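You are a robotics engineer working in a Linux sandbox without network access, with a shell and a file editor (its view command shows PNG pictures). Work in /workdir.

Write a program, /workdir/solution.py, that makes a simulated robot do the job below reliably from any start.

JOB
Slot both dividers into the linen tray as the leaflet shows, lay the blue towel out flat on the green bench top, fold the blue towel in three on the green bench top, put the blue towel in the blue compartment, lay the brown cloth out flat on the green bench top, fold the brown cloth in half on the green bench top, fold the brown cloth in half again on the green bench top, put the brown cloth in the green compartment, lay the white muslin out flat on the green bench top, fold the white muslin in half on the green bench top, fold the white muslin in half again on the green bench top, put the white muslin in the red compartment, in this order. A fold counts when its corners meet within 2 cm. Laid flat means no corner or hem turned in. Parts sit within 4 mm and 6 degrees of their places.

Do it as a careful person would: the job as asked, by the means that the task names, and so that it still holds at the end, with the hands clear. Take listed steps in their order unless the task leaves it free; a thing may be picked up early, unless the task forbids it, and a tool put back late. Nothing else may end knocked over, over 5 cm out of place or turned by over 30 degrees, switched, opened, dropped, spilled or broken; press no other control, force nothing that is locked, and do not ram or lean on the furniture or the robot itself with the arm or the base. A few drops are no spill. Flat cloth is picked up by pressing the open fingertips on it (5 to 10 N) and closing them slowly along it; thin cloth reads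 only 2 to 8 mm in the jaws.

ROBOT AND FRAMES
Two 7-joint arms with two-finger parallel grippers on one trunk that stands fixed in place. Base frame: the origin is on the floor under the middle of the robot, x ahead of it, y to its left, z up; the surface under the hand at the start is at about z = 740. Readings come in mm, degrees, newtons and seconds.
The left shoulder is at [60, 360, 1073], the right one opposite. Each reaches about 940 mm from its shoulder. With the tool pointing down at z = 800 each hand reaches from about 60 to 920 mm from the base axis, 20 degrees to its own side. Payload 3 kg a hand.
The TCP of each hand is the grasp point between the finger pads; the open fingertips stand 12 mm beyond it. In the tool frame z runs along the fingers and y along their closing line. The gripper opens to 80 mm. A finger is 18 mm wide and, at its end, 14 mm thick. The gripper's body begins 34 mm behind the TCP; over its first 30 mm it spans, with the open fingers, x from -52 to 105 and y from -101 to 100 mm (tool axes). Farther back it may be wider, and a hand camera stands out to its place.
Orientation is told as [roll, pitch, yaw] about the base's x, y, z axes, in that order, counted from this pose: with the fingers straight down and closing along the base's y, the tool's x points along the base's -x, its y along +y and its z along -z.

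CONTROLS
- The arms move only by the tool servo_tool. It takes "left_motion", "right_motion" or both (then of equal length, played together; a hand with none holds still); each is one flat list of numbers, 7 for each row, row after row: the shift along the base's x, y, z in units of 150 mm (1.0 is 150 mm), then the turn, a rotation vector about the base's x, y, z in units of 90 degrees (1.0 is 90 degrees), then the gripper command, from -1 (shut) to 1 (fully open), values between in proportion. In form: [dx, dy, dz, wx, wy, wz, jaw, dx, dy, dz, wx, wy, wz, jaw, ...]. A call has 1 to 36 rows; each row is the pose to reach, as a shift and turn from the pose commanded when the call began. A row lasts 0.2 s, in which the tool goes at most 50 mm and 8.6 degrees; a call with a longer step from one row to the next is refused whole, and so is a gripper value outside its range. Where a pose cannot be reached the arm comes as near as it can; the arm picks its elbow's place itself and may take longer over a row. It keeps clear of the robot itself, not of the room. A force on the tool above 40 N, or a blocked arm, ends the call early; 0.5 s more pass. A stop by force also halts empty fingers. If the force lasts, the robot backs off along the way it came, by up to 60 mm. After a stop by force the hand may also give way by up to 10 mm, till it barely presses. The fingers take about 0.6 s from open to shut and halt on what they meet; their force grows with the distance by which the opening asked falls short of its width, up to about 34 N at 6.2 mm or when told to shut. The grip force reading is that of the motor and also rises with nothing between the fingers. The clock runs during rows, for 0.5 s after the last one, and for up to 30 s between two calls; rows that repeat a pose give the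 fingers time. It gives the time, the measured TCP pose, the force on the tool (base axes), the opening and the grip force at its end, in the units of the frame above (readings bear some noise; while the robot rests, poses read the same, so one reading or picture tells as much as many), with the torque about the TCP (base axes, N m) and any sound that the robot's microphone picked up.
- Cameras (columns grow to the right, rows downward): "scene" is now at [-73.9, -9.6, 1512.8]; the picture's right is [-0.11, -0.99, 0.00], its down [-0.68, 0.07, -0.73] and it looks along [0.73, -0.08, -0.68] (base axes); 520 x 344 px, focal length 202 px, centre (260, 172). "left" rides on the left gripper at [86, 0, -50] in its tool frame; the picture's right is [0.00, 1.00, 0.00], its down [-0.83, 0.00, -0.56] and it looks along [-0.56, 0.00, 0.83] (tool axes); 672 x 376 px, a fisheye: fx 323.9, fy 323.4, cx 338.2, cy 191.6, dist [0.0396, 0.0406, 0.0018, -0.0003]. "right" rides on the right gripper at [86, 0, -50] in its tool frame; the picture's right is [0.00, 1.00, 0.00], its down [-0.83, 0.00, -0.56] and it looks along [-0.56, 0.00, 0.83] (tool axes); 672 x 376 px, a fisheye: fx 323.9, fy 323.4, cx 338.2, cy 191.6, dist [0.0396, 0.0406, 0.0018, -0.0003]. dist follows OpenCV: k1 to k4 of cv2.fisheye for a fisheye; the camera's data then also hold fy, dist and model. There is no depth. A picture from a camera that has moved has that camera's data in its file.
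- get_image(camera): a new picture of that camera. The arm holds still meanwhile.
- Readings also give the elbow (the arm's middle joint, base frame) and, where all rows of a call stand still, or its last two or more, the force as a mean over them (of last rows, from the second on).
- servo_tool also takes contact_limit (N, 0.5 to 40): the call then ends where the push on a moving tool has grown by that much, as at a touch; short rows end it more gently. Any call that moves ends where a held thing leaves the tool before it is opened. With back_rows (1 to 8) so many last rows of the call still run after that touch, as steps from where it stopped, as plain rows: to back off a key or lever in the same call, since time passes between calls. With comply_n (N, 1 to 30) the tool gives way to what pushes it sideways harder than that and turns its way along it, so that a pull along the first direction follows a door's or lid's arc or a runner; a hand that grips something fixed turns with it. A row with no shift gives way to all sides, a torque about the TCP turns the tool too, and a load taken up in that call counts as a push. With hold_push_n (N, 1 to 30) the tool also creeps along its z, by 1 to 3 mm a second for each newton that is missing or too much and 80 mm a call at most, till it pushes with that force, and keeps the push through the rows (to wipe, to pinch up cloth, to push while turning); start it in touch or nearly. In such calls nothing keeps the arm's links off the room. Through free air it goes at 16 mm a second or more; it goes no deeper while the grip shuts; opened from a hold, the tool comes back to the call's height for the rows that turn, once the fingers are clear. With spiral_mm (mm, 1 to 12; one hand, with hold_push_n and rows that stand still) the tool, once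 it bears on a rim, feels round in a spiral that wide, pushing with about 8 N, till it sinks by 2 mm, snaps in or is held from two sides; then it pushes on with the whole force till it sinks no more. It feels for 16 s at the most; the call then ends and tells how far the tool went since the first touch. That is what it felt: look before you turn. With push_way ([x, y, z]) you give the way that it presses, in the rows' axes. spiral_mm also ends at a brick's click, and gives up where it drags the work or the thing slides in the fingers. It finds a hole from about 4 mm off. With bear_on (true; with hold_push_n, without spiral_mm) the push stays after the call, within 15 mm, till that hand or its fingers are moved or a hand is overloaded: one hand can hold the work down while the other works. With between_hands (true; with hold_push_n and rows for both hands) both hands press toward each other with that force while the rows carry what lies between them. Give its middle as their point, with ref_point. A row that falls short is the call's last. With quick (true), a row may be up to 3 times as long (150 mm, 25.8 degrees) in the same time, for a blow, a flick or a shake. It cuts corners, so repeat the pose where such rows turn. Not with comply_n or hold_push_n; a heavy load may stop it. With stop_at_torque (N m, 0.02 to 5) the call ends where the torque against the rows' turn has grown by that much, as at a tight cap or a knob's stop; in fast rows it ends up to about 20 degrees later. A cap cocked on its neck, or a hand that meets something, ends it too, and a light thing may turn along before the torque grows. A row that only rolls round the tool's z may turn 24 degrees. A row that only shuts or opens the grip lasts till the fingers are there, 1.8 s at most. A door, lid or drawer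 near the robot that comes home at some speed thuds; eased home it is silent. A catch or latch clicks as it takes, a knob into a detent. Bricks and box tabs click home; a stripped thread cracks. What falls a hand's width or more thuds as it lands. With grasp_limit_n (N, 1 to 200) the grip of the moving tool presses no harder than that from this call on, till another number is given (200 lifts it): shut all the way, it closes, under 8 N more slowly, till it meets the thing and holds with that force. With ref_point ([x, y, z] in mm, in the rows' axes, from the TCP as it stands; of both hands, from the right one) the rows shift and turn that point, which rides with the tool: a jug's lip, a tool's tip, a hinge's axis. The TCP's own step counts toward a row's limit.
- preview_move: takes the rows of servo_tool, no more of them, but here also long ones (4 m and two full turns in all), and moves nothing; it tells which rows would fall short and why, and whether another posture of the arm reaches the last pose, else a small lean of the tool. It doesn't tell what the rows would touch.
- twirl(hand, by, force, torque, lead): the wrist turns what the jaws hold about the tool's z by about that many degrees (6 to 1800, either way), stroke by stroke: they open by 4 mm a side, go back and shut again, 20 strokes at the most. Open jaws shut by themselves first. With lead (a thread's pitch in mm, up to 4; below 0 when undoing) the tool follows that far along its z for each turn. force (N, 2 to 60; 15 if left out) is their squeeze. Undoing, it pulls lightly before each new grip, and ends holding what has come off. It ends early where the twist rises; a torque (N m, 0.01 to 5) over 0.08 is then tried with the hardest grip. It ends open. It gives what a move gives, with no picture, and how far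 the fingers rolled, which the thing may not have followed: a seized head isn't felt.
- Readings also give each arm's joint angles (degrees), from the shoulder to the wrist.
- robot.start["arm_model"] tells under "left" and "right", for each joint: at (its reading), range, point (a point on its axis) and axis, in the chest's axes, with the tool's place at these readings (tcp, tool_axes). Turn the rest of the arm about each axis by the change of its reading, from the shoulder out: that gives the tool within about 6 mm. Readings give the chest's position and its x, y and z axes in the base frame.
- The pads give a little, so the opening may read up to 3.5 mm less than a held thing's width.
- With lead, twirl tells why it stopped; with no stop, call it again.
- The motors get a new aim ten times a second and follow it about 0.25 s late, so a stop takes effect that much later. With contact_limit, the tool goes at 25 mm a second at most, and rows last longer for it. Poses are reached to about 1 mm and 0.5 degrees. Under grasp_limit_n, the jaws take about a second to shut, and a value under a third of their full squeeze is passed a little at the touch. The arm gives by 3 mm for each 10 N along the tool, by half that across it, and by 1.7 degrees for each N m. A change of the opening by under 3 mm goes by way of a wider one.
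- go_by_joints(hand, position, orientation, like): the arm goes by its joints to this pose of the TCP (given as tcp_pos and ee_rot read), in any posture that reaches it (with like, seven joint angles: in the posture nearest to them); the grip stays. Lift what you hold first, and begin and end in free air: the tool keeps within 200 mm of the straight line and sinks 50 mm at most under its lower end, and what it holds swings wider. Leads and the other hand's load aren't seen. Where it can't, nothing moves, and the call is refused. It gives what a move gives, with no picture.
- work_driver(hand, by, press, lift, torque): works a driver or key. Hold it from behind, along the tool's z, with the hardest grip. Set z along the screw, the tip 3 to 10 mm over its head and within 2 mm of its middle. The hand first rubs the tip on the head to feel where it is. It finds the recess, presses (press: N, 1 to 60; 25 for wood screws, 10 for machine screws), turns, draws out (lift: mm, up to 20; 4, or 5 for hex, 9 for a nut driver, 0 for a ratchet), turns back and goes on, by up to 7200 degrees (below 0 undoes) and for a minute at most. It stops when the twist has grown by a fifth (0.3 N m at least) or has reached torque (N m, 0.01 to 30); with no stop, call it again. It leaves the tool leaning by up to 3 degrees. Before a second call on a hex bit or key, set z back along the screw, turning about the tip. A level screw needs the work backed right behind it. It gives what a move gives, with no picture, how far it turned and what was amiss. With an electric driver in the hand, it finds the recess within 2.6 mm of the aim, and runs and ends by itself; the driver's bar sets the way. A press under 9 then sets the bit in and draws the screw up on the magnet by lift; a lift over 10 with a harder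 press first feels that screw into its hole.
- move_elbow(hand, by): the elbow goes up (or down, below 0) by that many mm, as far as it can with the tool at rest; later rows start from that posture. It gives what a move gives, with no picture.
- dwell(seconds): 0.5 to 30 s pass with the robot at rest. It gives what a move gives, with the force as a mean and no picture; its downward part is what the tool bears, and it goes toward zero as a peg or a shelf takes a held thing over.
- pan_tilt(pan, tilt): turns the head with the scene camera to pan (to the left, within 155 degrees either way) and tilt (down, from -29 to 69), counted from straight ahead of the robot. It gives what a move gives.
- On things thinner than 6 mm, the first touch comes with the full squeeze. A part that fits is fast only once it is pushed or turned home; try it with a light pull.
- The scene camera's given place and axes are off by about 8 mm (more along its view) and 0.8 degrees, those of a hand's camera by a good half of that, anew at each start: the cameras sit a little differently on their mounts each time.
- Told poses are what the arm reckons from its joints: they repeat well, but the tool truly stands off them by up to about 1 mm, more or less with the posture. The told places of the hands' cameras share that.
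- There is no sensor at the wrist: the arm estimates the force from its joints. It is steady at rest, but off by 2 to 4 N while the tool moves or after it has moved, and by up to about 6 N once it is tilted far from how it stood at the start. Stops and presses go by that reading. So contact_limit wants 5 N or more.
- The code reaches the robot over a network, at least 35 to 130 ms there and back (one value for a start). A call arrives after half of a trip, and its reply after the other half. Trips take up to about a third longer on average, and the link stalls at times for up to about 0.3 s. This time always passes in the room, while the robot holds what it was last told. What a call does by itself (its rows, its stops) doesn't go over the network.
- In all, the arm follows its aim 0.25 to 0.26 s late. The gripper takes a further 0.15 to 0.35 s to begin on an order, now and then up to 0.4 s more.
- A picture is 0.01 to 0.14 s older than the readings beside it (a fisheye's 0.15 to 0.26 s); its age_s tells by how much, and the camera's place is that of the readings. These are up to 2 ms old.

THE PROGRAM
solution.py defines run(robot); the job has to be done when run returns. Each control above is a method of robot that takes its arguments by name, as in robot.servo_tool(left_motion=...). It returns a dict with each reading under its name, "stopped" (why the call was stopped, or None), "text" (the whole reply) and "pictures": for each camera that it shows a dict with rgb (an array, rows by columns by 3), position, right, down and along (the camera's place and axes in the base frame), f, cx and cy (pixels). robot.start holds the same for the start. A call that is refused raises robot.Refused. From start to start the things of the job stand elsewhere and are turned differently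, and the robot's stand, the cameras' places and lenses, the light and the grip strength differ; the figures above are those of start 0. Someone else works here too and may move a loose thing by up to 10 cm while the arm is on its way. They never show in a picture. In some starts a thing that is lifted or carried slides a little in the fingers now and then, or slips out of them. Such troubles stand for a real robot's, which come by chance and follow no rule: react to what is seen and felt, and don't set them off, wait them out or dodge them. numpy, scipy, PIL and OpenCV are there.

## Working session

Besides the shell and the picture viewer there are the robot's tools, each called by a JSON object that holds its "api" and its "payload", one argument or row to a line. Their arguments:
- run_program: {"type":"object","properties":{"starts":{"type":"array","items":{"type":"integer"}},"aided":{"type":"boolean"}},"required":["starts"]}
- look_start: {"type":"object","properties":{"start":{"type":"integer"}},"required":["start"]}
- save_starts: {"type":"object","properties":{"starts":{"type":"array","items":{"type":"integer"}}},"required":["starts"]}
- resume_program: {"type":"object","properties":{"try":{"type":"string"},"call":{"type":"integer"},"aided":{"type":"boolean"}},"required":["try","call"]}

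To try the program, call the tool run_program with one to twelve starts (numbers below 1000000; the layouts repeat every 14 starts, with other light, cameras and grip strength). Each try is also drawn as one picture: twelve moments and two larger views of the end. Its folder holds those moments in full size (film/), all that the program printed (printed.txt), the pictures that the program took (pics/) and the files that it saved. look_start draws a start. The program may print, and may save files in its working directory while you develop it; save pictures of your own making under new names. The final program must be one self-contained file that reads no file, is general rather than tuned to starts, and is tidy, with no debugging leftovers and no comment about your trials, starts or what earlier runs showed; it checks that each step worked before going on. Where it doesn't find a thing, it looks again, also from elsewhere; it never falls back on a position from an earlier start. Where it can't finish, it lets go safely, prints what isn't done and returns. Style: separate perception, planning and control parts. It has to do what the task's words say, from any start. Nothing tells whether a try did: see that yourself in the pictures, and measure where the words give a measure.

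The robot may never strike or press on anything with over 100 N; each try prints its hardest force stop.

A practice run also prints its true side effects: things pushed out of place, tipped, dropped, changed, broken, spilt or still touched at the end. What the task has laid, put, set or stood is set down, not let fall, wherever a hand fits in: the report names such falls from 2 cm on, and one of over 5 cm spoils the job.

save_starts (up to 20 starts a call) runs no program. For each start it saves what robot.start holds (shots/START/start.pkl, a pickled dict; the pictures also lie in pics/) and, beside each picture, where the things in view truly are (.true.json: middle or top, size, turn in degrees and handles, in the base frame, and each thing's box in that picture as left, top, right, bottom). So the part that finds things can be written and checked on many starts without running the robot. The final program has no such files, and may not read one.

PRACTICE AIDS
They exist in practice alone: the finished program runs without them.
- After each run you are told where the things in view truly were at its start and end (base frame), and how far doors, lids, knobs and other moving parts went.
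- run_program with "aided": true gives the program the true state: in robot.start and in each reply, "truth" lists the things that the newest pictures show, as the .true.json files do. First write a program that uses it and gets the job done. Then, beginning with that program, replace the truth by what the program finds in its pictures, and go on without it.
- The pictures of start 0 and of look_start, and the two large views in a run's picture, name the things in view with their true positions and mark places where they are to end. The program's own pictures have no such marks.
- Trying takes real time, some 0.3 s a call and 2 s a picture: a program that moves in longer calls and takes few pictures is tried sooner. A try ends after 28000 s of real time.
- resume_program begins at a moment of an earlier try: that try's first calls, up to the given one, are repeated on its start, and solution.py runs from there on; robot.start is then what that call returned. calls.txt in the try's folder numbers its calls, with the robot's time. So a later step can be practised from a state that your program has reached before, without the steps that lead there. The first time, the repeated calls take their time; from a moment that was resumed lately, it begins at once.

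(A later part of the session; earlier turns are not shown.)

{"api": "run_program", "payload": {
  "starts": [14,15,16,17,18,19,20,21,22,23,26,27],
  "aided": true
}}

```text
start 14: the program ran to its end; ended at 1015 s after 584 calls; force stops 0; side effects: none; picture: runs/033_start14/film.png
truly, at the start (base frame, mm): long divider middle [783.0, -336.0, 761.0], turned -92.0 degrees; short divider middle [917.0, -207.0, 761.0], turned 4.0 degrees; blue towel middle [682.0, -182.0, 758.0], its own corners [[754.0, -91.0, 752.0], [655.0, -137.0, 741.0], [665.0, -208.0, 794.0], [711.0, -249.0, 741.0]], 24% lying open; green bench top top [913.0, -195.0, 740.0], turned -90.0 degrees; blue compartment top [756.0, -666.0, 746.0], turned -90.0 degrees; brown cloth middle [751.0, 73.0, 757.0], its own corners [[823.0, 69.0, 741.0], [734.0, 164.0, 767.0], [641.0, 83.0, 741.0], [829.0, -28.0, 741.0]], 35% lying open; green compartment top [847.0, -483.0, 746.0], turned -90.0 degrees; white muslin middle [728.0, 319.0, 756.0], its own corners [[786.0, 326.0, 741.0], [716.0, 360.0, 741.0], [587.0, 330.0, 741.0], [787.0, 220.0, 741.0]], 38% lying open; red compartment top [664.0, -483.0, 746.0], turned -90.0 degrees
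truly, at the end (base frame, mm): long divider middle [760.0, -580.0, 767.0], turned -90.0 degrees; short divider middle [760.0, -488.0, 767.0], turned 0.0 degrees; blue towel middle [753.0, -676.0, 749.0], its own corners [[610.0, -607.0, 752.0], [897.0, -610.0, 771.0], [902.0, -738.0, 753.0], [606.0, -735.0, 752.0]], 35% lying open; green bench top top [913.0, -195.0, 740.0], turned -90.0 degrees; blue compartment top [761.0, -670.0, 746.0], turned -90.0 degrees; brown cloth middle [824.0, -499.0, 752.0], its own corners [[765.0, -565.0, 769.0], [765.0, -554.0, 759.0], [767.0, -558.0, 770.0], [767.0, -565.0, 768.0]], 24% lying open; green compartment top [852.0, -487.0, 746.0], turned -90.0 degrees; white muslin middle [656.0, -494.0, 752.0], its own corners [[587.0, -545.0, 752.0], [590.0, -550.0, 752.0], [585.0, -547.0, 754.0], [600.0, -535.0, 760.0]], 23% lying open; red compartment top [669.0, -488.0, 746.0], turned -90.0 degrees; linen tray middle [760.0, -579.0, 760.0], turned -90.0 degrees
truly, parts that move: gift box left front ear turns from 90 (shut) to 0 (open) degrees: -0 at the start, -0 to -0 on the way, -0 at the end; gift box left side turns from 90 (shut) to 0 (open) degrees: 0 at the start, 0 to 0 on the way, 0 at the end; gift box left back ear turns from 90 (shut) to 0 (open) degrees: 0 at the start, 0 to 0 on the way, 0 at the end; gift box left lid wing turns from 90 (shut) to 0 (open) degrees: 0 at the start, 0 to 0 on the way, 0 at the end
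The dividers are in their slots, and the three cloths lie folded in their compartments.

start 15: the program ran to its end; ended at 1204 s after 857 calls; force stops 0; side effects: none; picture: runs/033_start15/film.png
truly, at the start (base frame, mm): long divider middle [767.0, -244.0, 761.0], turned -93.0 degrees; short divider middle [872.0, -72.0, 761.0], turned -10.0 degrees; blue towel middle [721.0, -78.0, 759.0], its own corners [[780.0, 25.0, 743.0], [694.0, -36.0, 741.0], [650.0, -92.0, 775.0], [830.0, -178.0, 741.0]], 29% lying open; blue compartment top [756.0, -566.0, 746.0], turned -90.0 degrees; brown cloth middle [740.0, 169.0, 757.0], its own corners [[821.0, 200.0, 741.0], [735.0, 267.0, 767.0], [635.0, 155.0, 741.0], [835.0, 87.0, 742.0]], 38% lying open; green compartment top [847.0, -383.0, 746.0], turned -90.0 degrees; white muslin middle [725.0, 428.0, 755.0], its own corners [[781.0, 446.0, 741.0], [722.0, 487.0, 752.0], [581.0, 422.0, 741.0], [795.0, 344.0, 741.0]], 37% lying open; red compartment top [664.0, -383.0, 746.0], turned -90.0 degrees; linen tray middle [756.0, -475.0, 760.0], turned -90.0 degrees; gift box left lid wing middle [634.0, 46.0, 581.0], turned to 0.0 degrees (shut 90.0, open 0.0); gift box left front ear middle [623.0, -259.0, 581.0], turned to -0.0 degrees (shut 90.0, open 0.0)
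truly, at the end (base frame, mm): long divider middle [683.0, -243.0, 761.0], turned -92.0 degrees; short divider middle [764.0, -384.0, 767.0], turned 0.0 degrees; blue towel middle [754.0, -562.0, 750.0], its own corners [[906.0, -617.0, 750.0], [615.0, -620.0, 760.0], [613.0, -498.0, 761.0], [903.0, -503.0, 763.0]], 34% lying open; green bench top top [913.0, -95.0, 740.0], turned -90.0 degrees; blue compartment top [763.0, -564.0, 746.0], turned -90.0 degrees; brown cloth middle [842.0, -383.0, 750.0], its own corners [[781.0, -452.0, 748.0], [787.0, -446.0, 759.0], [775.0, -450.0, 749.0], [791.0, -437.0, 751.0]], 25% lying open; green compartment top [855.0, -381.0, 746.0], turned -90.0 degrees; white muslin middle [725.0, 429.0, 755.0], its own corners [[783.0, 448.0, 741.0], [722.0, 487.0, 752.0], [581.0, 422.0, 741.0], [797.0, 348.0, 741.0]], 37% lying open; red compartment top [672.0, -380.0, 746.0], turned -90.0 degrees; linen tray middle [764.0, -472.0, 760.0], turned -90.0 degrees
truly, parts that move: gift box left lid wing turns from 90 (shut) to 0 (open) degrees: 0 at the start, 0 to 0 on the way, 0 at the end; gift box left front ear turns from 90 (shut) to 0 (open) degrees: -0 at the start, -0 to -0 on the way, -0 at the end; gift box left side turns from 90 (shut) to 0 (open) degrees: 0 at the start, 0 to 0 on the way, 0 at the end; gift box left back ear turns from 90 (shut) to 0 (open) degrees: 0 at the start, 0 to 0 on the way, 0 at the end
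Could not lay out, fold and put away the brown cloth: it does not come flat.
Not done: lay out, fold and put away the brown cloth; lay out, fold and put away the white muslin

start 16: the program ran to its end; ended at 1223 s after 732 calls; force stops 0; side effects: none; picture: runs/033_start16/film.png
truly, at the start (base frame, mm): long divider middle [787.0, -335.0, 761.0], turned -88.0 degrees; short divider middle [913.0, -191.0, 761.0], turned -23.0 degrees; blue towel middle [672.0, -175.0, 756.0], its own corners [[741.0, -86.0, 741.0], [646.0, -120.0, 741.0], [622.0, -197.0, 794.0], [769.0, -284.0, 741.0]], 28% lying open; green bench top top [913.0, -195.0, 740.0], turned -90.0 degrees; blue compartment top [756.0, -666.0, 746.0], turned -90.0 degrees; brown cloth middle [796.0, 91.0, 755.0], its own corners [[876.0, 143.0, 741.0], [755.0, 180.0, 768.0], [690.0, 69.0, 741.0], [893.0, -3.0, 742.0]], 38% lying open; green compartment top [847.0, -483.0, 746.0], turned -90.0 degrees; white muslin middle [714.0, 287.0, 755.0], its own corners [[792.0, 309.0, 741.0], [724.0, 347.0, 749.0], [572.0, 301.0, 741.0], [772.0, 172.0, 741.0]], 40% lying open; red compartment top [664.0, -483.0, 746.0], turned -90.0 degrees; gift box left lid wing middle [634.0, -54.0, 581.0], turned to 0.0 degrees (shut 90.0, open 0.0)
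truly, at the end (base frame, mm): long divider middle [762.0, -577.0, 767.0], turned -90.0 degrees; short divider middle [761.0, -485.0, 767.0], turned 0.0 degrees; blue towel middle [752.0, -669.0, 750.0], its own corners [[908.0, -714.0, 752.0], [616.0, -721.0, 761.0], [606.0, -602.0, 763.0], [899.0, -605.0, 764.0]], 35% lying open; green bench top top [913.0, -195.0, 740.0], turned -90.0 degrees; blue compartment top [762.0, -668.0, 746.0], turned -90.0 degrees; brown cloth middle [820.0, -478.0, 759.0], its own corners [[771.0, -535.0, 781.0], [769.0, -529.0, 786.0], [767.0, -526.0, 779.0], [769.0, -529.0, 783.0]], 19% lying open; green compartment top [853.0, -485.0, 746.0], turned -90.0 degrees; white muslin middle [737.0, -68.0, 746.0], its own corners [[881.0, -50.0, 741.0], [621.0, -35.0, 745.0], [605.0, -156.0, 751.0], [779.0, -120.0, 743.0]], 59% lying open; red compartment top [670.0, -485.0, 746.0], turned -90.0 degrees; gift box left back ear middle [624.0, -155.0, 581.0], turned to 0.0 degrees (shut 90.0, open 0.0); gift box left lid wing middle [634.0, -54.0, 581.0], turned to 0.0 degrees (shut 90.0, open 0.0); gift box left side middle [623.0, -257.0, 581.0], turned to 0.0 degrees (shut 90.0, open 0.0); gift box left front ear middle [623.0, -359.0, 581.0], turned to -0.0 degrees (shut 90.0, open 0.0); linen tray middle [762.0, -576.0, 760.0], turned -90.0 degrees
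truly, parts that move: gift box left lid wing turns from 90 (shut) to 0 (open) degrees: 0 at the start, 0 to 0 on the way, 0 at the end; gift box left front ear turns from 90 (shut) to 0 (open) degrees: -0 at the start, -0 to -0 on the way, -0 at the end; gift box left side turns from 90 (shut) to 0 (open) degrees: 0 at the start, 0 to 0 on the way, 0 at the end; gift box left back ear turns from 90 (shut) to 0 (open) degrees: 0 at the start, 0 to 0 on the way, 0 at the end

start 17: the program ran to its end; ended at 1209 s after 664 calls; force stops 0; side effects: none; picture: runs/033_start17/film.png
truly, at the start (base frame, mm): long divider middle [763.0, -334.0, 761.0], turned -87.0 degrees; short divider middle [890.0, -216.0, 761.0], turned 27.0 degrees; blue towel middle [686.0, -165.0, 759.0], its own corners [[763.0, -83.0, 742.0], [663.0, -123.0, 741.0], [628.0, -143.0, 768.0], [775.0, -251.0, 741.0]], 24% lying open; green bench top top [913.0, -195.0, 740.0], turned -90.0 degrees; blue compartment top [756.0, -666.0, 746.0], turned -90.0 degrees; brown cloth middle [796.0, 91.0, 755.0], its own corners [[876.0, 143.0, 741.0], [755.0, 180.0, 768.0], [690.0, 69.0, 741.0], [893.0, -3.0, 742.0]], 38% lying open; green compartment top [847.0, -483.0, 746.0], turned -90.0 degrees; white muslin middle [714.0, 287.0, 755.0], its own corners [[792.0, 309.0, 741.0], [724.0, 347.0, 749.0], [572.0, 301.0, 741.0], [772.0, 172.0, 741.0]], 40% lying open; red compartment top [664.0, -483.0, 746.0], turned -90.0 degrees
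truly, at the end (base frame, mm): long divider middle [763.0, -577.0, 767.0], turned -90.0 degrees; short divider middle [763.0, -486.0, 767.0], turned 0.0 degrees; blue towel middle [740.0, -71.0, 742.0], its own corners [[937.0, 77.0, 741.0], [934.0, -213.0, 751.0], [532.0, -219.0, 742.0], [538.0, 76.0, 747.0]], 99% lying open; green bench top top [913.0, -195.0, 740.0], turned -90.0 degrees; blue compartment top [762.0, -668.0, 746.0], turned -90.0 degrees; brown cloth middle [893.0, 297.0, 753.0], its own corners [[969.0, 369.0, 741.0], [882.0, 372.0, 772.0], [767.0, 210.0, 744.0], [978.0, 258.0, 742.0]], 34% lying open; green compartment top [853.0, -485.0, 746.0], turned -90.0 degrees; white muslin middle [715.0, 286.0, 754.0], its own corners [[792.0, 309.0, 741.0], [724.0, 347.0, 749.0], [566.0, 293.0, 741.0], [781.0, 176.0, 741.0]], 42% lying open; red compartment top [670.0, -485.0, 746.0], turned -90.0 degrees; gift box left lid wing middle [634.0, -54.0, 581.0], turned to 0.0 degrees (shut 90.0, open 0.0); tray leaflet middle [1139.0, -297.0, 873.0], turned -79.0 degrees; gift box left back ear middle [624.0, -155.0, 581.0], turned to 0.0 degrees (shut 90.0, open 0.0); gift box left side middle [623.0, -257.0, 581.0], turned to 0.0 degrees (shut 90.0, open 0.0); gift box left front ear middle [623.0, -359.0, 581.0], turned to -0.0 degrees (shut 90.0, open 0.0); linen tray middle [762.0, -576.0, 760.0], turned -90.0 degrees
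truly, parts that move: gift box left front ear turns from 90 (shut) to 0 (open) degrees: -0 at the start, -0 to -0 on the way, -0 at the end; gift box left side turns from 90 (shut) to 0 (open) degrees: 0 at the start, 0 to 0 on the way, 0 at the end; gift box left back ear turns from 90 (shut) to 0 (open) degrees: 0 at the start, 0 to 0 on the way, 0 at the end; gift box left lid wing turns from 90 (shut) to 0 (open) degrees: 0 at the start, 0 to 0 on the way, 0 at the end

start 18: the program ran to its end; ended at 968 s after 559 calls; force stops 0; side effects: none; picture: runs/033_start18/film.png
truly, at the start (base frame, mm): long divider middle [781.0, -344.0, 761.0], turned -96.0 degrees; short divider middle [909.0, -158.0, 761.0], turned 16.0 degrees; blue towel middle [677.0, -174.0, 758.0], its own corners [[745.0, -74.0, 741.0], [649.0, -130.0, 741.0], [614.0, -191.0, 782.0], [779.0, -253.0, 741.0]], 27% lying open; green bench top top [913.0, -195.0, 740.0], turned -90.0 degrees; blue compartment top [756.0, -666.0, 746.0], turned -90.0 degrees; brown cloth middle [820.0, 72.0, 756.0], its own corners [[867.0, 102.0, 741.0], [813.0, 166.0, 772.0], [714.0, 77.0, 741.0], [894.0, -38.0, 742.0]], 35% lying open; green compartment top [847.0, -483.0, 746.0], turned -90.0 degrees; white muslin middle [707.0, 315.0, 755.0], its own corners [[767.0, 330.0, 741.0], [709.0, 364.0, 742.0], [562.0, 316.0, 741.0], [773.0, 213.0, 741.0]], 40% lying open; red compartment top [664.0, -483.0, 746.0], turned -90.0 degrees
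truly, at the end (base frame, mm): long divider middle [766.0, -582.0, 784.0], turned -92.0 degrees; short divider middle [774.0, -484.0, 767.0], turned 0.0 degrees; blue towel middle [764.0, -668.0, 749.0], its own corners [[912.0, -729.0, 748.0], [617.0, -727.0, 750.0], [619.0, -596.0, 763.0], [908.0, -599.0, 760.0]], 36% lying open; green bench top top [913.0, -195.0, 740.0], turned -90.0 degrees; blue compartment top [773.0, -666.0, 746.0], turned -90.0 degrees; brown cloth middle [830.0, -482.0, 759.0], its own corners [[784.0, -544.0, 774.0], [783.0, -543.0, 776.0], [779.0, -544.0, 768.0], [781.0, -542.0, 769.0]], 21% lying open; green compartment top [865.0, -484.0, 746.0], turned -90.0 degrees; white muslin middle [655.0, -481.0, 755.0], its own corners [[599.0, -544.0, 775.0], [600.0, -542.0, 773.0], [596.0, -541.0, 771.0], [603.0, -538.0, 780.0]], 23% lying open; red compartment top [682.0, -483.0, 746.0], turned -90.0 degrees; linen tray middle [773.0, -575.0, 760.0], turned -90.0 degrees
truly, parts that move: gift box left front ear turns from 90 (shut) to 0 (open) degrees: -0 at the start, -0 to -0 on the way, -0 at the end; gift box left side turns from 90 (shut) to 0 (open) degrees: 0 at the start, 0 to 0 on the way, 0 at the end; gift box left back ear turns from 90 (shut) to 0 (open) degrees: 0 at the start, 0 to 0 on the way, 0 at the end; gift box left lid wing turns from 90 (shut) to 0 (open) degrees: 0 at the start, 0 to 0 on the way, 0 at the end
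The dividers are in their slots, and the three cloths lie folded in their compartments.

start 19: the program ran to its end; ended at 1215 s after 678 calls; force stops 0; side effects: none; picture: runs/033_start19/film.png
truly, at the start (base frame, mm): long divider middle [745.0, -336.0, 761.0], turned -88.0 degrees; short divider middle [897.0, -150.0, 761.0], turned -10.0 degrees; blue towel middle [713.0, -184.0, 758.0], its own corners [[783.0, -79.0, 741.0], [674.0, -122.0, 741.0], [659.0, -182.0, 783.0], [770.0, -229.0, 741.0]], 26% lying open; green bench top top [913.0, -195.0, 740.0], turned -90.0 degrees; blue compartment top [756.0, -666.0, 746.0], turned -90.0 degrees; brown cloth middle [768.0, 59.0, 756.0], its own corners [[838.0, 99.0, 741.0], [757.0, 159.0, 766.0], [649.0, 34.0, 741.0], [869.0, -18.0, 742.0]], 36% lying open; green compartment top [847.0, -483.0, 746.0], turned -90.0 degrees; white muslin middle [714.0, 287.0, 755.0], its own corners [[792.0, 309.0, 741.0], [724.0, 347.0, 749.0], [572.0, 301.0, 741.0], [772.0, 172.0, 741.0]], 40% lying open; red compartment top [664.0, -483.0, 746.0], turned -90.0 degrees; linen tray middle [756.0, -575.0, 760.0], turned -90.0 degrees
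truly, at the end (base frame, mm): long divider middle [760.0, -575.0, 767.0], turned -90.0 degrees; short divider middle [759.0, -483.0, 767.0], turned 0.0 degrees; blue towel middle [800.0, -68.0, 743.0], its own corners [[939.0, 127.0, 742.0], [680.0, 109.0, 751.0], [657.0, -274.0, 747.0], [951.0, -255.0, 741.0]], 94% lying open; green bench top top [913.0, -195.0, 740.0], turned -90.0 degrees; blue compartment top [760.0, -666.0, 746.0], turned -90.0 degrees; brown cloth middle [890.0, 302.0, 752.0], its own corners [[981.0, 390.0, 742.0], [888.0, 395.0, 781.0], [757.0, 220.0, 750.0], [989.0, 247.0, 741.0]], 45% lying open; green compartment top [851.0, -482.0, 746.0], turned -90.0 degrees; white muslin middle [715.0, 286.0, 754.0], its own corners [[792.0, 309.0, 741.0], [724.0, 347.0, 749.0], [571.0, 300.0, 741.0], [780.0, 177.0, 741.0]], 41% lying open; red compartment top [668.0, -483.0, 746.0], turned -90.0 degrees; tray leaflet middle [1124.0, -280.0, 873.0], turned -76.0 degrees; gift box left side middle [623.0, -257.0, 581.0], turned to 0.0 degrees (shut 90.0, open 0.0); gift box left back ear middle [624.0, -155.0, 581.0], turned to 0.0 degrees (shut 90.0, open 0.0); gift box left lid wing middle [634.0, -54.0, 581.0], turned to 0.0 degrees (shut 90.0, open 0.0); gift box left front ear middle [623.0, -359.0, 581.0], turned to -0.0 degrees (shut 90.0, open 0.0); linen tray middle [760.0, -574.0, 760.0], turned -90.0 degrees
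truly, parts that move: gift box left front ear turns from 90 (shut) to 0 (open) degrees: -0 at the start, -0 to -0 on the way, -0 at the end; gift box left side turns from 90 (shut) to 0 (open) degrees: 0 at the start, 0 to 0 on the way, 0 at the end; gift box left back ear turns from 90 (shut) to 0 (open) degrees: 0 at the start, 0 to 0 on the way, 0 at the end; gift box left lid wing turns from 90 (shut) to 0 (open) degrees: 0 at the start, 0 to 0 on the way, 0 at the end

start 20: the program ran to its end; ended at 1211 s after 701 calls; force stops 0; side effects: none; picture: runs/033_start20/film.png
truly, at the start (base frame, mm): long divider middle [764.0, -382.0, 761.0], turned -92.0 degrees; short divider middle [856.0, -245.0, 761.0], turned 2.0 degrees; blue towel middle [674.0, -221.0, 760.0], its own corners [[748.0, -128.0, 741.0], [649.0, -179.0, 741.0], [621.0, -246.0, 788.0], [773.0, -281.0, 741.0]], 25% lying open; green bench top top [913.0, -245.0, 740.0], turned -90.0 degrees; blue compartment top [756.0, -716.0, 746.0], turned -90.0 degrees; brown cloth middle [731.0, 2.0, 755.0], its own corners [[795.0, 43.0, 741.0], [662.0, 82.0, 762.0], [634.0, 1.0, 741.0], [830.0, -86.0, 741.0]], 36% lying open; green compartment top [847.0, -533.0, 746.0], turned -90.0 degrees; white muslin middle [729.0, 286.0, 755.0], its own corners [[780.0, 300.0, 741.0], [715.0, 338.0, 741.0], [590.0, 276.0, 741.0], [794.0, 214.0, 741.0]], 31% lying open; red compartment top [664.0, -533.0, 746.0], turned -90.0 degrees; linen tray middle [756.0, -625.0, 760.0], turned -90.0 degrees
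truly, at the end (base frame, mm): long divider middle [760.0, -626.0, 767.0], turned -90.0 degrees; short divider middle [760.0, -535.0, 767.0], turned 0.0 degrees; blue towel middle [751.0, -720.0, 750.0], its own corners [[898.0, -771.0, 750.0], [608.0, -784.0, 755.0], [617.0, -648.0, 761.0], [906.0, -671.0, 759.0]], 35% lying open; green bench top top [913.0, -245.0, 740.0], turned -90.0 degrees; blue compartment top [760.0, -717.0, 746.0], turned -90.0 degrees; brown cloth middle [842.0, -546.0, 751.0], its own corners [[780.0, -591.0, 759.0], [777.0, -601.0, 749.0], [774.0, -599.0, 748.0], [774.0, -601.0, 747.0]], 21% lying open; green compartment top [851.0, -534.0, 746.0], turned -90.0 degrees; white muslin middle [683.0, -37.0, 743.0], its own corners [[545.0, -90.0, 756.0], [558.0, -88.0, 750.0], [807.0, -102.0, 741.0], [812.0, -99.0, 761.0]], 49% lying open; red compartment top [668.0, -534.0, 746.0], turned -90.0 degrees; gift box left lid wing middle [634.0, -104.0, 581.0], turned to 0.0 degrees (shut 90.0, open 0.0); gift box left back ear middle [624.0, -205.0, 581.0], turned to 0.0 degrees (shut 90.0, open 0.0); gift box left side middle [623.0, -307.0, 581.0], turned to 0.0 degrees (shut 90.0, open 0.0); gift box left front ear middle [623.0, -409.0, 581.0], turned to -0.0 degrees (shut 90.0, open 0.0); side plate middle [440.0, 845.0, 830.0], turned 0.0 degrees
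truly, parts that move: gift box left front ear turns from 90 (shut) to 0 (open) degrees: -0 at the start, -0 to -0 on the way, -0 at the end; gift box left side turns from 90 (shut) to 0 (open) degrees: 0 at the start, 0 to 0 on the way, 0 at the end; gift box left back ear turns from 90 (shut) to 0 (open) degrees: 0 at the start, 0 to 0 on the way, 0 at the end; gift box left lid wing turns from 90 (shut) to 0 (open) degrees: 0 at the start, 0 to 0 on the way, 0 at the end

start 21: the program ran to its end; ended at 1204 s after 670 calls; force stops 0; side effects: none; picture: runs/033_start21/film.png
truly, at the start (base frame, mm): long divider middle [721.0, -338.0, 761.0], turned -92.0 degrees; short divider middle [899.0, -173.0, 761.0], turned 18.0 degrees; blue towel middle [694.0, -177.0, 758.0], its own corners [[747.0, -75.0, 741.0], [673.0, -130.0, 741.0], [632.0, -197.0, 789.0], [798.0, -273.0, 741.0]], 28% lying open; green bench top top [913.0, -195.0, 740.0], turned -90.0 degrees; blue compartment top [756.0, -666.0, 746.0], turned -90.0 degrees; brown cloth middle [807.0, 51.0, 755.0], its own corners [[875.0, 88.0, 741.0], [774.0, 151.0, 767.0], [690.0, 49.0, 741.0], [888.0, -59.0, 742.0]], 38% lying open; green compartment top [847.0, -483.0, 746.0], turned -90.0 degrees; white muslin middle [721.0, 315.0, 758.0], its own corners [[797.0, 335.0, 741.0], [732.0, 373.0, 747.0], [614.0, 317.0, 741.0], [781.0, 210.0, 741.0]], 31% lying open; red compartment top [664.0, -483.0, 746.0], turned -90.0 degrees
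truly, at the end (base frame, mm): long divider middle [769.0, -581.0, 767.0], turned -90.0 degrees; short divider middle [769.0, -489.0, 767.0], turned 0.0 degrees; blue towel middle [762.0, -667.0, 750.0], its own corners [[914.0, -721.0, 751.0], [621.0, -718.0, 762.0], [620.0, -608.0, 775.0], [908.0, -595.0, 759.0]], 34% lying open; green bench top top [913.0, -195.0, 740.0], turned -90.0 degrees; blue compartment top [769.0, -672.0, 746.0], turned -90.0 degrees; brown cloth middle [832.0, -500.0, 756.0], its own corners [[781.0, -504.0, 756.0], [775.0, -547.0, 767.0], [852.0, -559.0, 770.0], [844.0, -550.0, 756.0]], 21% lying open; green compartment top [860.0, -489.0, 746.0], turned -90.0 degrees; white muslin middle [670.0, -36.0, 742.0], its own corners [[532.0, -103.0, 741.0], [802.0, -93.0, 763.0], [810.0, -93.0, 741.0], [535.0, -105.0, 741.0]], 50% lying open; red compartment top [677.0, -489.0, 746.0], turned -90.0 degrees; gift box left lid wing middle [634.0, -54.0, 581.0], turned to 0.0 degrees (shut 90.0, open 0.0); gift box left back ear middle [624.0, -155.0, 581.0], turned to 0.0 degrees (shut 90.0, open 0.0); gift box left side middle [623.0, -257.0, 581.0], turned to 0.0 degrees (shut 90.0, open 0.0); gift box left front ear middle [623.0, -359.0, 581.0], turned to -0.0 degrees (shut 90.0, open 0.0)
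truly, parts that move: gift box left front ear turns from 90 (shut) to 0 (open) degrees: -0 at the start, -0 to -0 on the way, -0 at the end; gift box left side turns from 90 (shut) to 0 (open) degrees: 0 at the start, 0 to 0 on the way, 0 at the end; gift box left back ear turns from 90 (shut) to 0 (open) degrees: 0 at the start, 0 to 0 on the way, 0 at the end; gift box left lid wing turns from 90 (shut) to 0 (open) degrees: 0 at the start, 0 to 0 on the way, 0 at the end

start 22: the program ran to its end; ended at 1201 s after 690 calls; force stops 0; side effects: none; picture: runs/033_start22/film.png
truly, at the start (base frame, mm): long divider middle [761.0, -332.0, 761.0], turned -88.0 degrees; short divider middle [917.0, -175.0, 761.0], turned 28.0 degrees; blue towel middle [694.0, -177.0, 758.0], its own corners [[747.0, -75.0, 741.0], [673.0, -130.0, 741.0], [632.0, -197.0, 789.0], [798.0, -273.0, 741.0]], 28% lying open; green bench top top [913.0, -195.0, 740.0], turned -90.0 degrees; blue compartment top [756.0, -666.0, 746.0], turned -90.0 degrees; brown cloth middle [776.0, 62.0, 757.0], its own corners [[840.0, 96.0, 741.0], [747.0, 164.0, 768.0], [677.0, 61.0, 745.0], [831.0, -22.0, 741.0]], 34% lying open; green compartment top [847.0, -483.0, 746.0], turned -90.0 degrees; white muslin middle [748.0, 314.0, 758.0], its own corners [[812.0, 323.0, 741.0], [754.0, 369.0, 742.0], [640.0, 316.0, 742.0], [814.0, 223.0, 741.0]], 30% lying open; red compartment top [664.0, -483.0, 746.0], turned -90.0 degrees
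truly, at the end (base frame, mm): long divider middle [760.0, -575.0, 767.0], turned -90.0 degrees; short divider middle [760.0, -483.0, 767.0], turned 0.0 degrees; blue towel middle [751.0, -671.0, 749.0], its own corners [[617.0, -603.0, 763.0], [898.0, -617.0, 752.0], [899.0, -727.0, 756.0], [615.0, -716.0, 756.0]], 35% lying open; green bench top top [913.0, -195.0, 740.0], turned -90.0 degrees; blue compartment top [760.0, -666.0, 746.0], turned -90.0 degrees; brown cloth middle [840.0, -482.0, 749.0], its own corners [[771.0, -546.0, 747.0], [775.0, -547.0, 747.0], [772.0, -542.0, 749.0], [774.0, -542.0, 750.0]], 26% lying open; green compartment top [851.0, -482.0, 746.0], turned -90.0 degrees; white muslin middle [695.0, -66.0, 741.0], its own corners [[826.0, 75.0, 741.0], [552.0, 63.0, 741.0], [564.0, -208.0, 743.0], [839.0, -196.0, 741.0]], 100% lying open; red compartment top [668.0, -483.0, 746.0], turned -90.0 degrees; gift box left back ear middle [624.0, -155.0, 581.0], turned to 0.0 degrees (shut 90.0, open 0.0); gift box left lid wing middle [634.0, -54.0, 581.0], turned to 0.0 degrees (shut 90.0, open 0.0); gift box left side middle [623.0, -257.0, 581.0], turned to 0.0 degrees (shut 90.0, open 0.0); gift box left front ear middle [623.0, -359.0, 581.0], turned to -0.0 degrees (shut 90.0, open 0.0); tray leaflet middle [1127.0, -320.0, 873.0], turned -89.0 degrees; linen tray middle [760.0, -574.0, 760.0], turned -90.0 degrees
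truly, parts that move: gift box left front ear turns from 90 (shut) to 0 (open) degrees: -0 at the start, -0 to -0 on the way, -0 at the end; gift box left side turns from 90 (shut) to 0 (open) degrees: 0 at the start, 0 to 0 on the way, 0 at the end; gift box left back ear turns from 90 (shut) to 0 (open) degrees: 0 at the start, 0 to 0 on the way, 0 at the end; gift box left lid wing turns from 90 (shut) to 0 (open) degrees: 0 at the start, 0 to 0 on the way, 0 at the end

start 23: the program ran to its end; ended at 1220 s after 701 calls; force stops 0; side effects: none; picture: runs/033_start23/film.png
truly, at the start (base frame, mm): long divider middle [749.0, -235.0, 761.0], turned -92.0 degrees; short divider middle [856.0, -101.0, 761.0], turned -23.0 degrees; blue towel middle [726.0, -78.0, 758.0], its own corners [[799.0, 28.0, 749.0], [699.0, -31.0, 741.0], [679.0, -116.0, 788.0], [784.0, -156.0, 741.0]], 29% lying open; blue compartment top [756.0, -566.0, 746.0], turned -90.0 degrees; brown cloth middle [770.0, 180.0, 758.0], its own corners [[854.0, 245.0, 745.0], [758.0, 256.0, 773.0], [723.0, 196.0, 741.0], [852.0, 79.0, 741.0]], 31% lying open; green compartment top [847.0, -383.0, 746.0], turned -90.0 degrees; white muslin middle [719.0, 424.0, 755.0], its own corners [[772.0, 436.0, 741.0], [704.0, 466.0, 752.0], [572.0, 409.0, 744.0], [797.0, 357.0, 741.0]], 37% lying open; red compartment top [664.0, -383.0, 746.0], turned -90.0 degrees; gift box left lid wing middle [634.0, 46.0, 581.0], turned to 0.0 degrees (shut 90.0, open 0.0)
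truly, at the end (base frame, mm): long divider middle [760.0, -475.0, 767.0], turned -90.0 degrees; short divider middle [761.0, -384.0, 767.0], turned 0.0 degrees; blue towel middle [752.0, -568.0, 750.0], its own corners [[901.0, -628.0, 750.0], [605.0, -633.0, 753.0], [606.0, -499.0, 762.0], [898.0, -510.0, 765.0]], 34% lying open; green bench top top [913.0, -95.0, 740.0], turned -90.0 degrees; blue compartment top [761.0, -566.0, 746.0], turned -90.0 degrees; brown cloth middle [840.0, -386.0, 750.0], its own corners [[774.0, -442.0, 760.0], [784.0, -452.0, 764.0], [775.0, -450.0, 763.0], [780.0, -444.0, 747.0]], 25% lying open; green compartment top [852.0, -383.0, 746.0], turned -90.0 degrees; white muslin middle [638.0, -382.0, 763.0], its own corners [[610.0, -443.0, 785.0], [612.0, -439.0, 792.0], [592.0, -438.0, 776.0], [599.0, -447.0, 779.0]], 19% lying open; red compartment top [669.0, -383.0, 746.0], turned -90.0 degrees; linen tray middle [761.0, -474.0, 760.0], turned -90.0 degrees; gift box left front ear middle [623.0, -259.0, 581.0], turned to -0.0 degrees (shut 90.0, open 0.0)
truly, parts that move: gift box left lid wing turns from 90 (shut) to 0 (open) degrees: 0 at the start, 0 to 0 on the way, 0 at the end; gift box left front ear turns from 90 (shut) to 0 (open) degrees: -0 at the start, -0 to -0 on the way, -0 at the end; gift box left side turns from 90 (shut) to 0 (open) degrees: 0 at the start, 0 to 0 on the way, 0 at the end; gift box left back ear turns from 90 (shut) to 0 (open) degrees: 0 at the start, 0 to 0 on the way, 0 at the end

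start 26: the program ran to its end; ended at 1214 s after 655 calls; force stops 1, the hardest at 40 N; side effects: none; picture: runs/033_start26/film.png
truly, at the start (base frame, mm): long divider middle [807.0, -381.0, 761.0], turned -91.0 degrees; short divider middle [849.0, -270.0, 761.0], turned -26.0 degrees; blue towel middle [694.0, -227.0, 758.0], its own corners [[747.0, -125.0, 741.0], [673.0, -180.0, 741.0], [632.0, -247.0, 789.0], [798.0, -323.0, 741.0]], 28% lying open; green bench top top [913.0, -245.0, 740.0], turned -90.0 degrees; blue compartment top [756.0, -716.0, 746.0], turned -90.0 degrees; brown cloth middle [752.0, 8.0, 756.0], its own corners [[818.0, 45.0, 741.0], [727.0, 67.0, 776.0], [666.0, 28.0, 746.0], [854.0, -69.0, 741.0]], 33% lying open; green compartment top [847.0, -533.0, 746.0], turned -90.0 degrees; white muslin middle [714.0, 237.0, 755.0], its own corners [[792.0, 259.0, 741.0], [724.0, 297.0, 749.0], [572.0, 251.0, 741.0], [772.0, 122.0, 741.0]], 40% lying open; red compartment top [664.0, -533.0, 746.0], turned -90.0 degrees
truly, at the end (base frame, mm): long divider middle [760.0, -627.0, 767.0], turned -90.0 degrees; short divider middle [759.0, -536.0, 767.0], turned 0.0 degrees; blue towel middle [749.0, -710.0, 757.0], its own corners [[865.0, -763.0, 753.0], [617.0, -771.0, 752.0], [604.0, -656.0, 751.0], [899.0, -659.0, 748.0]], 28% lying open; green bench top top [913.0, -245.0, 740.0], turned -90.0 degrees; blue compartment top [759.0, -718.0, 746.0], turned -90.0 degrees; brown cloth middle [841.0, -539.0, 750.0], its own corners [[773.0, -603.0, 751.0], [780.0, -604.0, 746.0], [770.0, -594.0, 755.0], [772.0, -601.0, 752.0]], 26% lying open; green compartment top [851.0, -535.0, 746.0], turned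 -90.0 degrees; white muslin middle [710.0, -65.0, 742.0], its own corners [[834.0, 62.0, 741.0], [578.0, 50.0, 752.0], [585.0, -213.0, 746.0], [853.0, -176.0, 741.0]], 94% lying open; red compartment top [668.0, -535.0, 746.0], turned -90.0 degrees; gift box left lid wing middle [634.0, -104.0, 581.0], turned to 0.0 degrees (shut 90.0, open 0.0); gift box left back ear middle [624.0, -205.0, 581.0], turned to 0.0 degrees (shut 90.0, open 0.0); gift box left side middle [623.0, -307.0, 581.0], turned to 0.0 degrees (shut 90.0, open 0.0); tray leaflet middle [1140.0, -335.0, 873.0], turned -102.0 degrees; gift box left front ear middle [623.0, -409.0, 581.0], turned to -0.0 degrees (shut 90.0, open 0.0)
truly, parts that move: gift box left front ear turns from 90 (shut) to 0 (open) degrees: -0 at the start, -0 to -0 on the way, -0 at the end; gift box left side turns from 90 (shut) to 0 (open) degrees: 0 at the start, 0 to 0 on the way, 0 at the end; gift box left back ear turns from 90 (shut) to 0 (open) degrees: 0 at the start, 0 to 0 on the way, 0 at the end; gift box left lid wing turns from 90 (shut) to 0 (open) degrees: 0 at the start, 0 to 0 on the way, 0 at the end

start 27: the program ran to its end; ended at 1233 s after 727 calls; force stops 0; side effects: none; picture: runs/033_start27/film.png
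truly, at the start (base frame, mm): long divider middle [759.0, -340.0, 761.0], turned -85.0 degrees; short divider middle [911.0, -213.0, 761.0], turned -35.0 degrees; blue towel middle [726.0, -179.0, 758.0], its own corners [[792.0, -81.0, 741.0], [708.0, -140.0, 741.0], [675.0, -220.0, 782.0], [823.0, -264.0, 741.0]], 27% lying open; green bench top top [913.0, -195.0, 740.0], turned -90.0 degrees; blue compartment top [756.0, -666.0, 746.0], turned -90.0 degrees; brown cloth middle [828.0, 57.0, 759.0], its own corners [[885.0, 78.0, 741.0], [799.0, 153.0, 768.0], [730.0, 59.0, 741.0], [874.0, -14.0, 742.0]], 31% lying open; green compartment top [847.0, -483.0, 746.0], turned -90.0 degrees; white muslin middle [729.0, 310.0, 756.0], its own corners [[788.0, 328.0, 741.0], [724.0, 387.0, 741.0], [583.0, 308.0, 742.0], [798.0, 219.0, 741.0]], 38% lying open; red compartment top [664.0, -483.0, 746.0], turned -90.0 degrees; linen tray middle [756.0, -575.0, 760.0], turned -90.0 degrees; gift box left front ear middle [623.0, -359.0, 581.0], turned to -0.0 degrees (shut 90.0, open 0.0); gift box left side middle [623.0, -257.0, 581.0], turned to 0.0 degrees (shut 90.0, open 0.0)
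truly, at the end (base frame, mm): long divider middle [762.0, -578.0, 767.0], turned -90.0 degrees; short divider middle [762.0, -487.0, 767.0], turned 0.0 degrees; blue towel middle [749.0, -671.0, 749.0], its own corners [[900.0, -725.0, 749.0], [604.0, -734.0, 753.0], [605.0, -598.0, 753.0], [896.0, -608.0, 763.0]], 36% lying open; green bench top top [913.0, -195.0, 740.0], turned -90.0 degrees; blue compartment top [762.0, -669.0, 746.0], turned -90.0 degrees; brown cloth middle [843.0, -491.0, 749.0], its own corners [[774.0, -549.0, 758.0], [781.0, -557.0, 747.0], [778.0, -553.0, 751.0], [775.0, -554.0, 759.0]], 26% lying open; green compartment top [853.0, -486.0, 746.0], turned -90.0 degrees; white muslin middle [725.0, -92.0, 752.0], its own corners [[665.0, -152.0, 743.0], [696.0, 49.0, 744.0], [628.0, -162.0, 741.0], [720.0, -178.0, 741.0]], 39% lying open; red compartment top [670.0, -487.0, 746.0], turned -90.0 degrees; gift box left lid wing middle [634.0, -54.0, 581.0], turned to 0.0 degrees (shut 90.0, open 0.0); gift box left back ear middle [624.0, -155.0, 581.0], turned to 0.0 degrees (shut 90.0, open 0.0); gift box left side middle [623.0, -257.0, 581.0], turned to 0.0 degrees (shut 90.0, open 0.0)
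truly, parts that move: gift box left front ear turns from 90 (shut) to 0 (open) degrees: -0 at the start, -0 to -0 on the way, -0 at the end; gift box left side turns from 90 (shut) to 0 (open) degrees: 0 at the start, 0 to 0 on the way, 0 at the end; gift box left back ear turns from 90 (shut) to 0 (open) degrees: 0 at the start, 0 to 0 on the way, 0 at the end; gift box left lid wing turns from 90 (shut) to 0 (open) degrees: 0 at the start, 0 to 0 on the way, 0 at the end
```

```bash
cd /workdir; cat dev/sm.sh; PAT="SETBACK|FOLDED|FLAT|STOWED|DIVIDER|SEATED|TIMEUP|fetch|aside" W=150 dev/sm.sh 033 14 15 16 17 18 19
```

```text
#!/bin/bash
# sm.sh RUN starts... : short summary of logs
r=$1; shift
for s in "$@"; do echo "=== $s"; grep -v '^   \.' /workdir/runs/${r}_start$s/log.txt | grep -E "${PAT:-ACT|FLAT|FOLDED|STOWED|SETBACK|GIVEUP|BUG|taut|lay |LOOK|back|REFUSED|Error}" | sed -E 's/\[ *([0-9]+) +([0-9]+)s w *[0-9]+\]/\1 \2s/; s/\(\[\[.*\]\], ([0-9.]+), ([0-9.]+)\)/T\1/; s/\.[0-9]([] ,])/\1/g; s/ +/ /g; s/\[ /[/g; s/LOOK [a-z]+ area//; s/array//g' | cut -c1-${W:-130}; done
=== 14
37 53s SEATED {'centre': [760, -576, 767], 'yaw': -90, 'tilt': 0}
54 86s SEATED {'centre': [760, -488, 767], 'yaw': 0, 'tilt': 0}
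60 90s aside [905. 314] [760. 132. 752. 0. 0. 0. 60.]
107 180s FLAT 2 T0.98
133 225s FOLDED 0.6666666666666666 flaw -2 [415. 297.] [304 273 285 274. ] [5 3. 7. 0] [289, 292, 139, 141, 323, 322]
159 264s FOLDED 1 flaw -1 [276 297. ] [303 141 303 143] [2. 3 8 7] [292, 294, 137, 132, 322, 323]
194 331s STOWED T0.35 [760 -671] [288, 296, 129, 128, 320, 317]
289 515s FLAT 2 T0.97
315 556s FOLDED 1 flaw -5 [277. 277.] [279 136 277. 139] [4 4 4 6] [4, 6, 266, 270, 268, 268]
349 611s FOLDED 1 flaw -4 [277. 138] [143 139 138 139] [4 3 4 4] [3, 6, 6, 4, 7, 3]
384 676s STOWED T0.24 [852. -489] [16, 9, 16, 2, 9, 16]
487 853s FLAT 4 T0.95
513 893s FOLDED 1 flaw -2 [277. 277.] [284 140 274. 137] [4 9 2 4] [4, 21, 264, 255, 260, 259]
547 948s FOLDED 1 flaw -1 [277. 138] [145 138 144 142. ] [5 3 4 4] [4, 22, 9, 18, 6, 19]
582 1012s STOWED T0.23 [669 -489] [6, 20, 6, 18, 3, 20]
=== 15
34 52s SETBACK the long divider did not find its slots
53 90s SETBACK the long divider did not find its slots
64 104s DIVIDER FAILED the long divider is no longer where it was
79 138s SETBACK the short divider did not find its slots
101 180s SEATED {'centre': [764, -384, 767], 'yaw': 0, 'tilt': 0}
107 184s aside [905. 413.] [746. 226. 752. 0. 0. 0. 60.]
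225 416s FLAT 3 T0.99
251 462s FOLDED 0.6666666666666666 flaw -5 [415. 297.] [300 273 290. 274] [4 2 3 4. ] [291, 290, 131, 142, 325, 318]
277 502s FOLDED 1 flaw -3 [276 297. ] [298 137 302 137] [2 4 8 4] [292, 295, 124, 129, 322, 317]
312 570s STOWED T0.34 [763 -564] [291, 290, 122, 115, 316, 311]
410 749s FLAT 3 T0.97
436 788s FOLDED 1 flaw -1 [277. 277.] [280 126 270 137] [5. 4 0 3] [12, 20, 269, 262, 272, 259]
470 845s FOLDED 1 flaw -5 [277. 138] [139 139 136 139] [2 2 3 2] [12, 21, 15, 19, 4, 11]
504 908s STOWED T0.25 [855 -382] [14, 21, 16, 18, 6, 13]
504 908s SETBACK it does not lie neatly in its compartment
511 914s SETBACK it has come out of shape
520 922s fetch [[895 -423]
540 959s SETBACK it lies out of reach
547 964s SETBACK it lies out of reach
554 969s SETBACK it lies out of reach
561 975s SETBACK it lies out of reach
568 981s SETBACK it lies out of reach
575 986s SETBACK it lies out of reach
582 992s SETBACK it lies out of reach
589 997s SETBACK it lies out of reach
596 1003s SETBACK it lies out of reach
603 1009s SETBACK it lies out of reach
610 1014s SETBACK it lies out of reach
617 1019s SETBACK it lies out of reach
624 1025s SETBACK it lies out of reach
631 1030s SETBACK it lies out of reach
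638 1035s SETBACK it lies out of reach
645 1040s SETBACK it lies out of reach
652 1046s SETBACK it lies out of reach
659 1051s SETBACK it lies out of reach
666 1056s SETBACK it lies out of reach
673 1061s SETBACK it lies out of reach
680 1066s SETBACK it lies out of reach
687 1072s SETBACK it lies out of reach
694 1077s SETBACK it lies out of reach
701 1082s SETBACK it lies out of reach
708 1088s SETBACK it lies out of reach
715 1093s SETBACK it lies out of reach
722 1099s SETBACK it lies out of reach
729 1104s SETBACK it lies out of reach
736 1109s SETBACK it lies out of reach
743 1115s SETBACK it lies out of reach
750 1120s SETBACK it lies out of reach
757 1126s SETBACK it lies out of reach
764 1131s SETBACK it lies out of reach
771 1136s SETBACK it lies out of reach
778 1142s SETBACK it lies out of reach
785 1147s SETBACK it lies out of reach
792 1152s SETBACK it lies out of reach
799 1157s SETBACK it lies out of reach
806 1162s SETBACK it lies out of reach
813 1168s SETBACK it lies out of reach
820 1173s SETBACK it lies out of reach
827 1178s SETBACK it lies out of reach
834 1183s SETBACK it lies out of reach
841 1189s SETBACK it lies out of reach
848 1194s SETBACK it lies out of reach
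=== 16
37 52s SEATED {'centre': [761, -574, 767], 'yaw': -90, 'tilt': 0}
54 86s SEATED {'centre': [762, -485, 767], 'yaw': 0, 'tilt': 0}
60 90s aside [905. 312] [810. 140. 752. 0. 0. 0. 60.]
146 251s FLAT 2 T1.0
165 280s FOLDED 0.6666666666666666 flaw -5 [415. 297.] [298 268 294 275] [5 1 5. 5] [291, 293, 134, 138, 325, 320]
193 326s FOLDED 1 flaw -4 [276 297. ] [302 137 298 145] [8 7 6 5] [294, 293, 123, 138, 327, 315]
228 392s STOWED T0.35 [762 -666] [292, 293, 119, 110, 322, 306]
289 498s FLAT 2 T0.96
315 537s FOLDED 1 flaw -7 [277. 277.] [274 138 277. 134] [4 5 6 8] [10, 24, 269, 272, 278, 263]
349 591s FOLDED 1 flaw -3 [277. 138] [140 140 137 136] [5 3 10. 2] [6, 5, 10, 1, 6, 7]
384 654s STOWED T0.19 [853 -484. ] [9, 7, 9, 7, 13, 4]
469 820s FLAT 4 T0.95
496 859s FOLDED 1 flaw -5 [277. 277.] [283 137 273 137] [5 4. 6 4] [8, 12, 256, 270, 258, 268]
530 913s FOLDED 1 flaw -3 [277. 138] [145 141 134. 141] [3 6 5 3] [4, 7, 9, 5, 9, 7]
565 976s STOWED T0.27 [670 -483] [5, 8, 11, 4, 10, 8]
565 976s SETBACK it does not lie neatly in its compartment
575 984s SETBACK it is not to be seen on the bench
587 993s fetch [[616 -468]
620 1053s SETBACK it is not to be seen on the bench
632 1063s fetch [[618 -469]
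659 1109s SETBACK it is not to be seen on the bench
671 1121s fetch [[617 -469]
698 1166s SETBACK it is not to be seen on the bench
710 1176s fetch [[618 -470]
732 1224s TIMEUP
=== 17
37 54s SEATED {'centre': [761, -574, 767], 'yaw': -90, 'tilt': 0}
54 88s SEATED {'centre': [763, -486, 767], 'yaw': 0, 'tilt': 0}
60 92s aside [905. 312.] [810. 140. 752. 0. 0. 0. 60.]
121 208s FLAT 2 T0.98
140 238s FOLDED 0.6666666666666666 flaw -7 [415. 297.] [300 270 290. 275] [5 5 2 4] [291, 292, 142, 125, 324, 317]
167 280s FOLDED 1 flaw 1 [276 297. ] [298 131 302 145] [6. 2 10 5. ] [292, 292, 134, 112, 323, 311]
175 299s SETBACK the fold is not neat
480 881s FLAT 4 T0.96
514 932s FOLDED 0.6666666666666666 flaw 4 [415. 297.] [300 273 295 256] [2 5 11 3] [293, 292, 148, 135, 333, 315]
522 952s SETBACK the fold is not neat
664 1209s TIMEUP
=== 18
34 50s SETBACK the long divider did not find its slots
52 85s SETBACK stopped in row 8 (right hand): the held thing left the tool; the commanded pose is now the measured one
63 99s DIVIDER FAILED the long divider is no longer where it was
78 132s SETBACK the short divider did not find its slots
100 171s SEATED {'centre': [774, -484, 767], 'yaw': 0, 'tilt': 0}
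106 175s aside [905. 312] [830. 132. 752 0. 5. 0. 60. ]
160 281s FLAT 2 T0.98
187 330s FOLDED 0.6666666666666666 flaw -7 [415. 297.] [298 270 291 274] [6 5 5 1] [291, 290, 145, 142, 323, 325]
214 371s FOLDED 1 flaw -2 [276 297. ] [299 142 297 143] [5 4 4 4] [293, 294, 135, 135, 323, 323]
249 438s STOWED T0.36 [773 -664] [295, 289, 132, 131, 322, 318]
304 537s FLAT 1 T0.96
330 576s FOLDED 1 flaw -7 [277. 277.] [277 134 271 138] [3. 2 7 3] [7, 7, 272, 267, 269, 270]
365 633s FOLDED 1 flaw -4 [277. 138] [137 137 136 137] [2 5 0 3] [2, 6, 13, 8, 14, 8]
400 698s STOWED T0 [865 -482] [3, 4, 10, 7, 10, 8]
462 810s FLAT 2 T0.98
488 849s FOLDED 1 flaw -6 [277. 277.] [280 141 273 141] [5 5 2 3] [273, 270, 15, 5, 274, 269]
522 903s FOLDED 1 flaw -4 [277. 138] [141 138 141 142] [6 2 4 3] [4, 15, 9, 7, 9, 10]
557 965s STOWED T0.23 [682 -482. ] [3, 12, 5, 9, 6, 9]
=== 19
37 51s SEATED {'centre': [760, -573, 767], 'yaw': -90, 'tilt': 0}
54 84s SEATED {'centre': [759, -483, 767], 'yaw': 0, 'tilt': 0}
60 88s aside [905. 313] [772. 116. 752. 0. 0. 0. 60.]
425 772s FLAT 8 T0.99
451 812s FOLDED 0.6666666666666666 flaw -3 [415. 297.] [300 279. 293 272] [2 4 6 7] [279, 292, 164, 140, 318, 328]
477 850s FOLDED 1 flaw -2 [276 297. ] [298. 141 301 143] [5 4 7 4] [278, 292, 108, 121, 309, 305]
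512 914s STOWED T0.35 [758 -663] [285, 280, 107, 103, 311, 291]
512 914s SETBACK it does not lie neatly in its compartment
522 922s SETBACK it is not to be seen on the bench
534 931s fetch [[665 -704]
678 1215s TIMEUP
```

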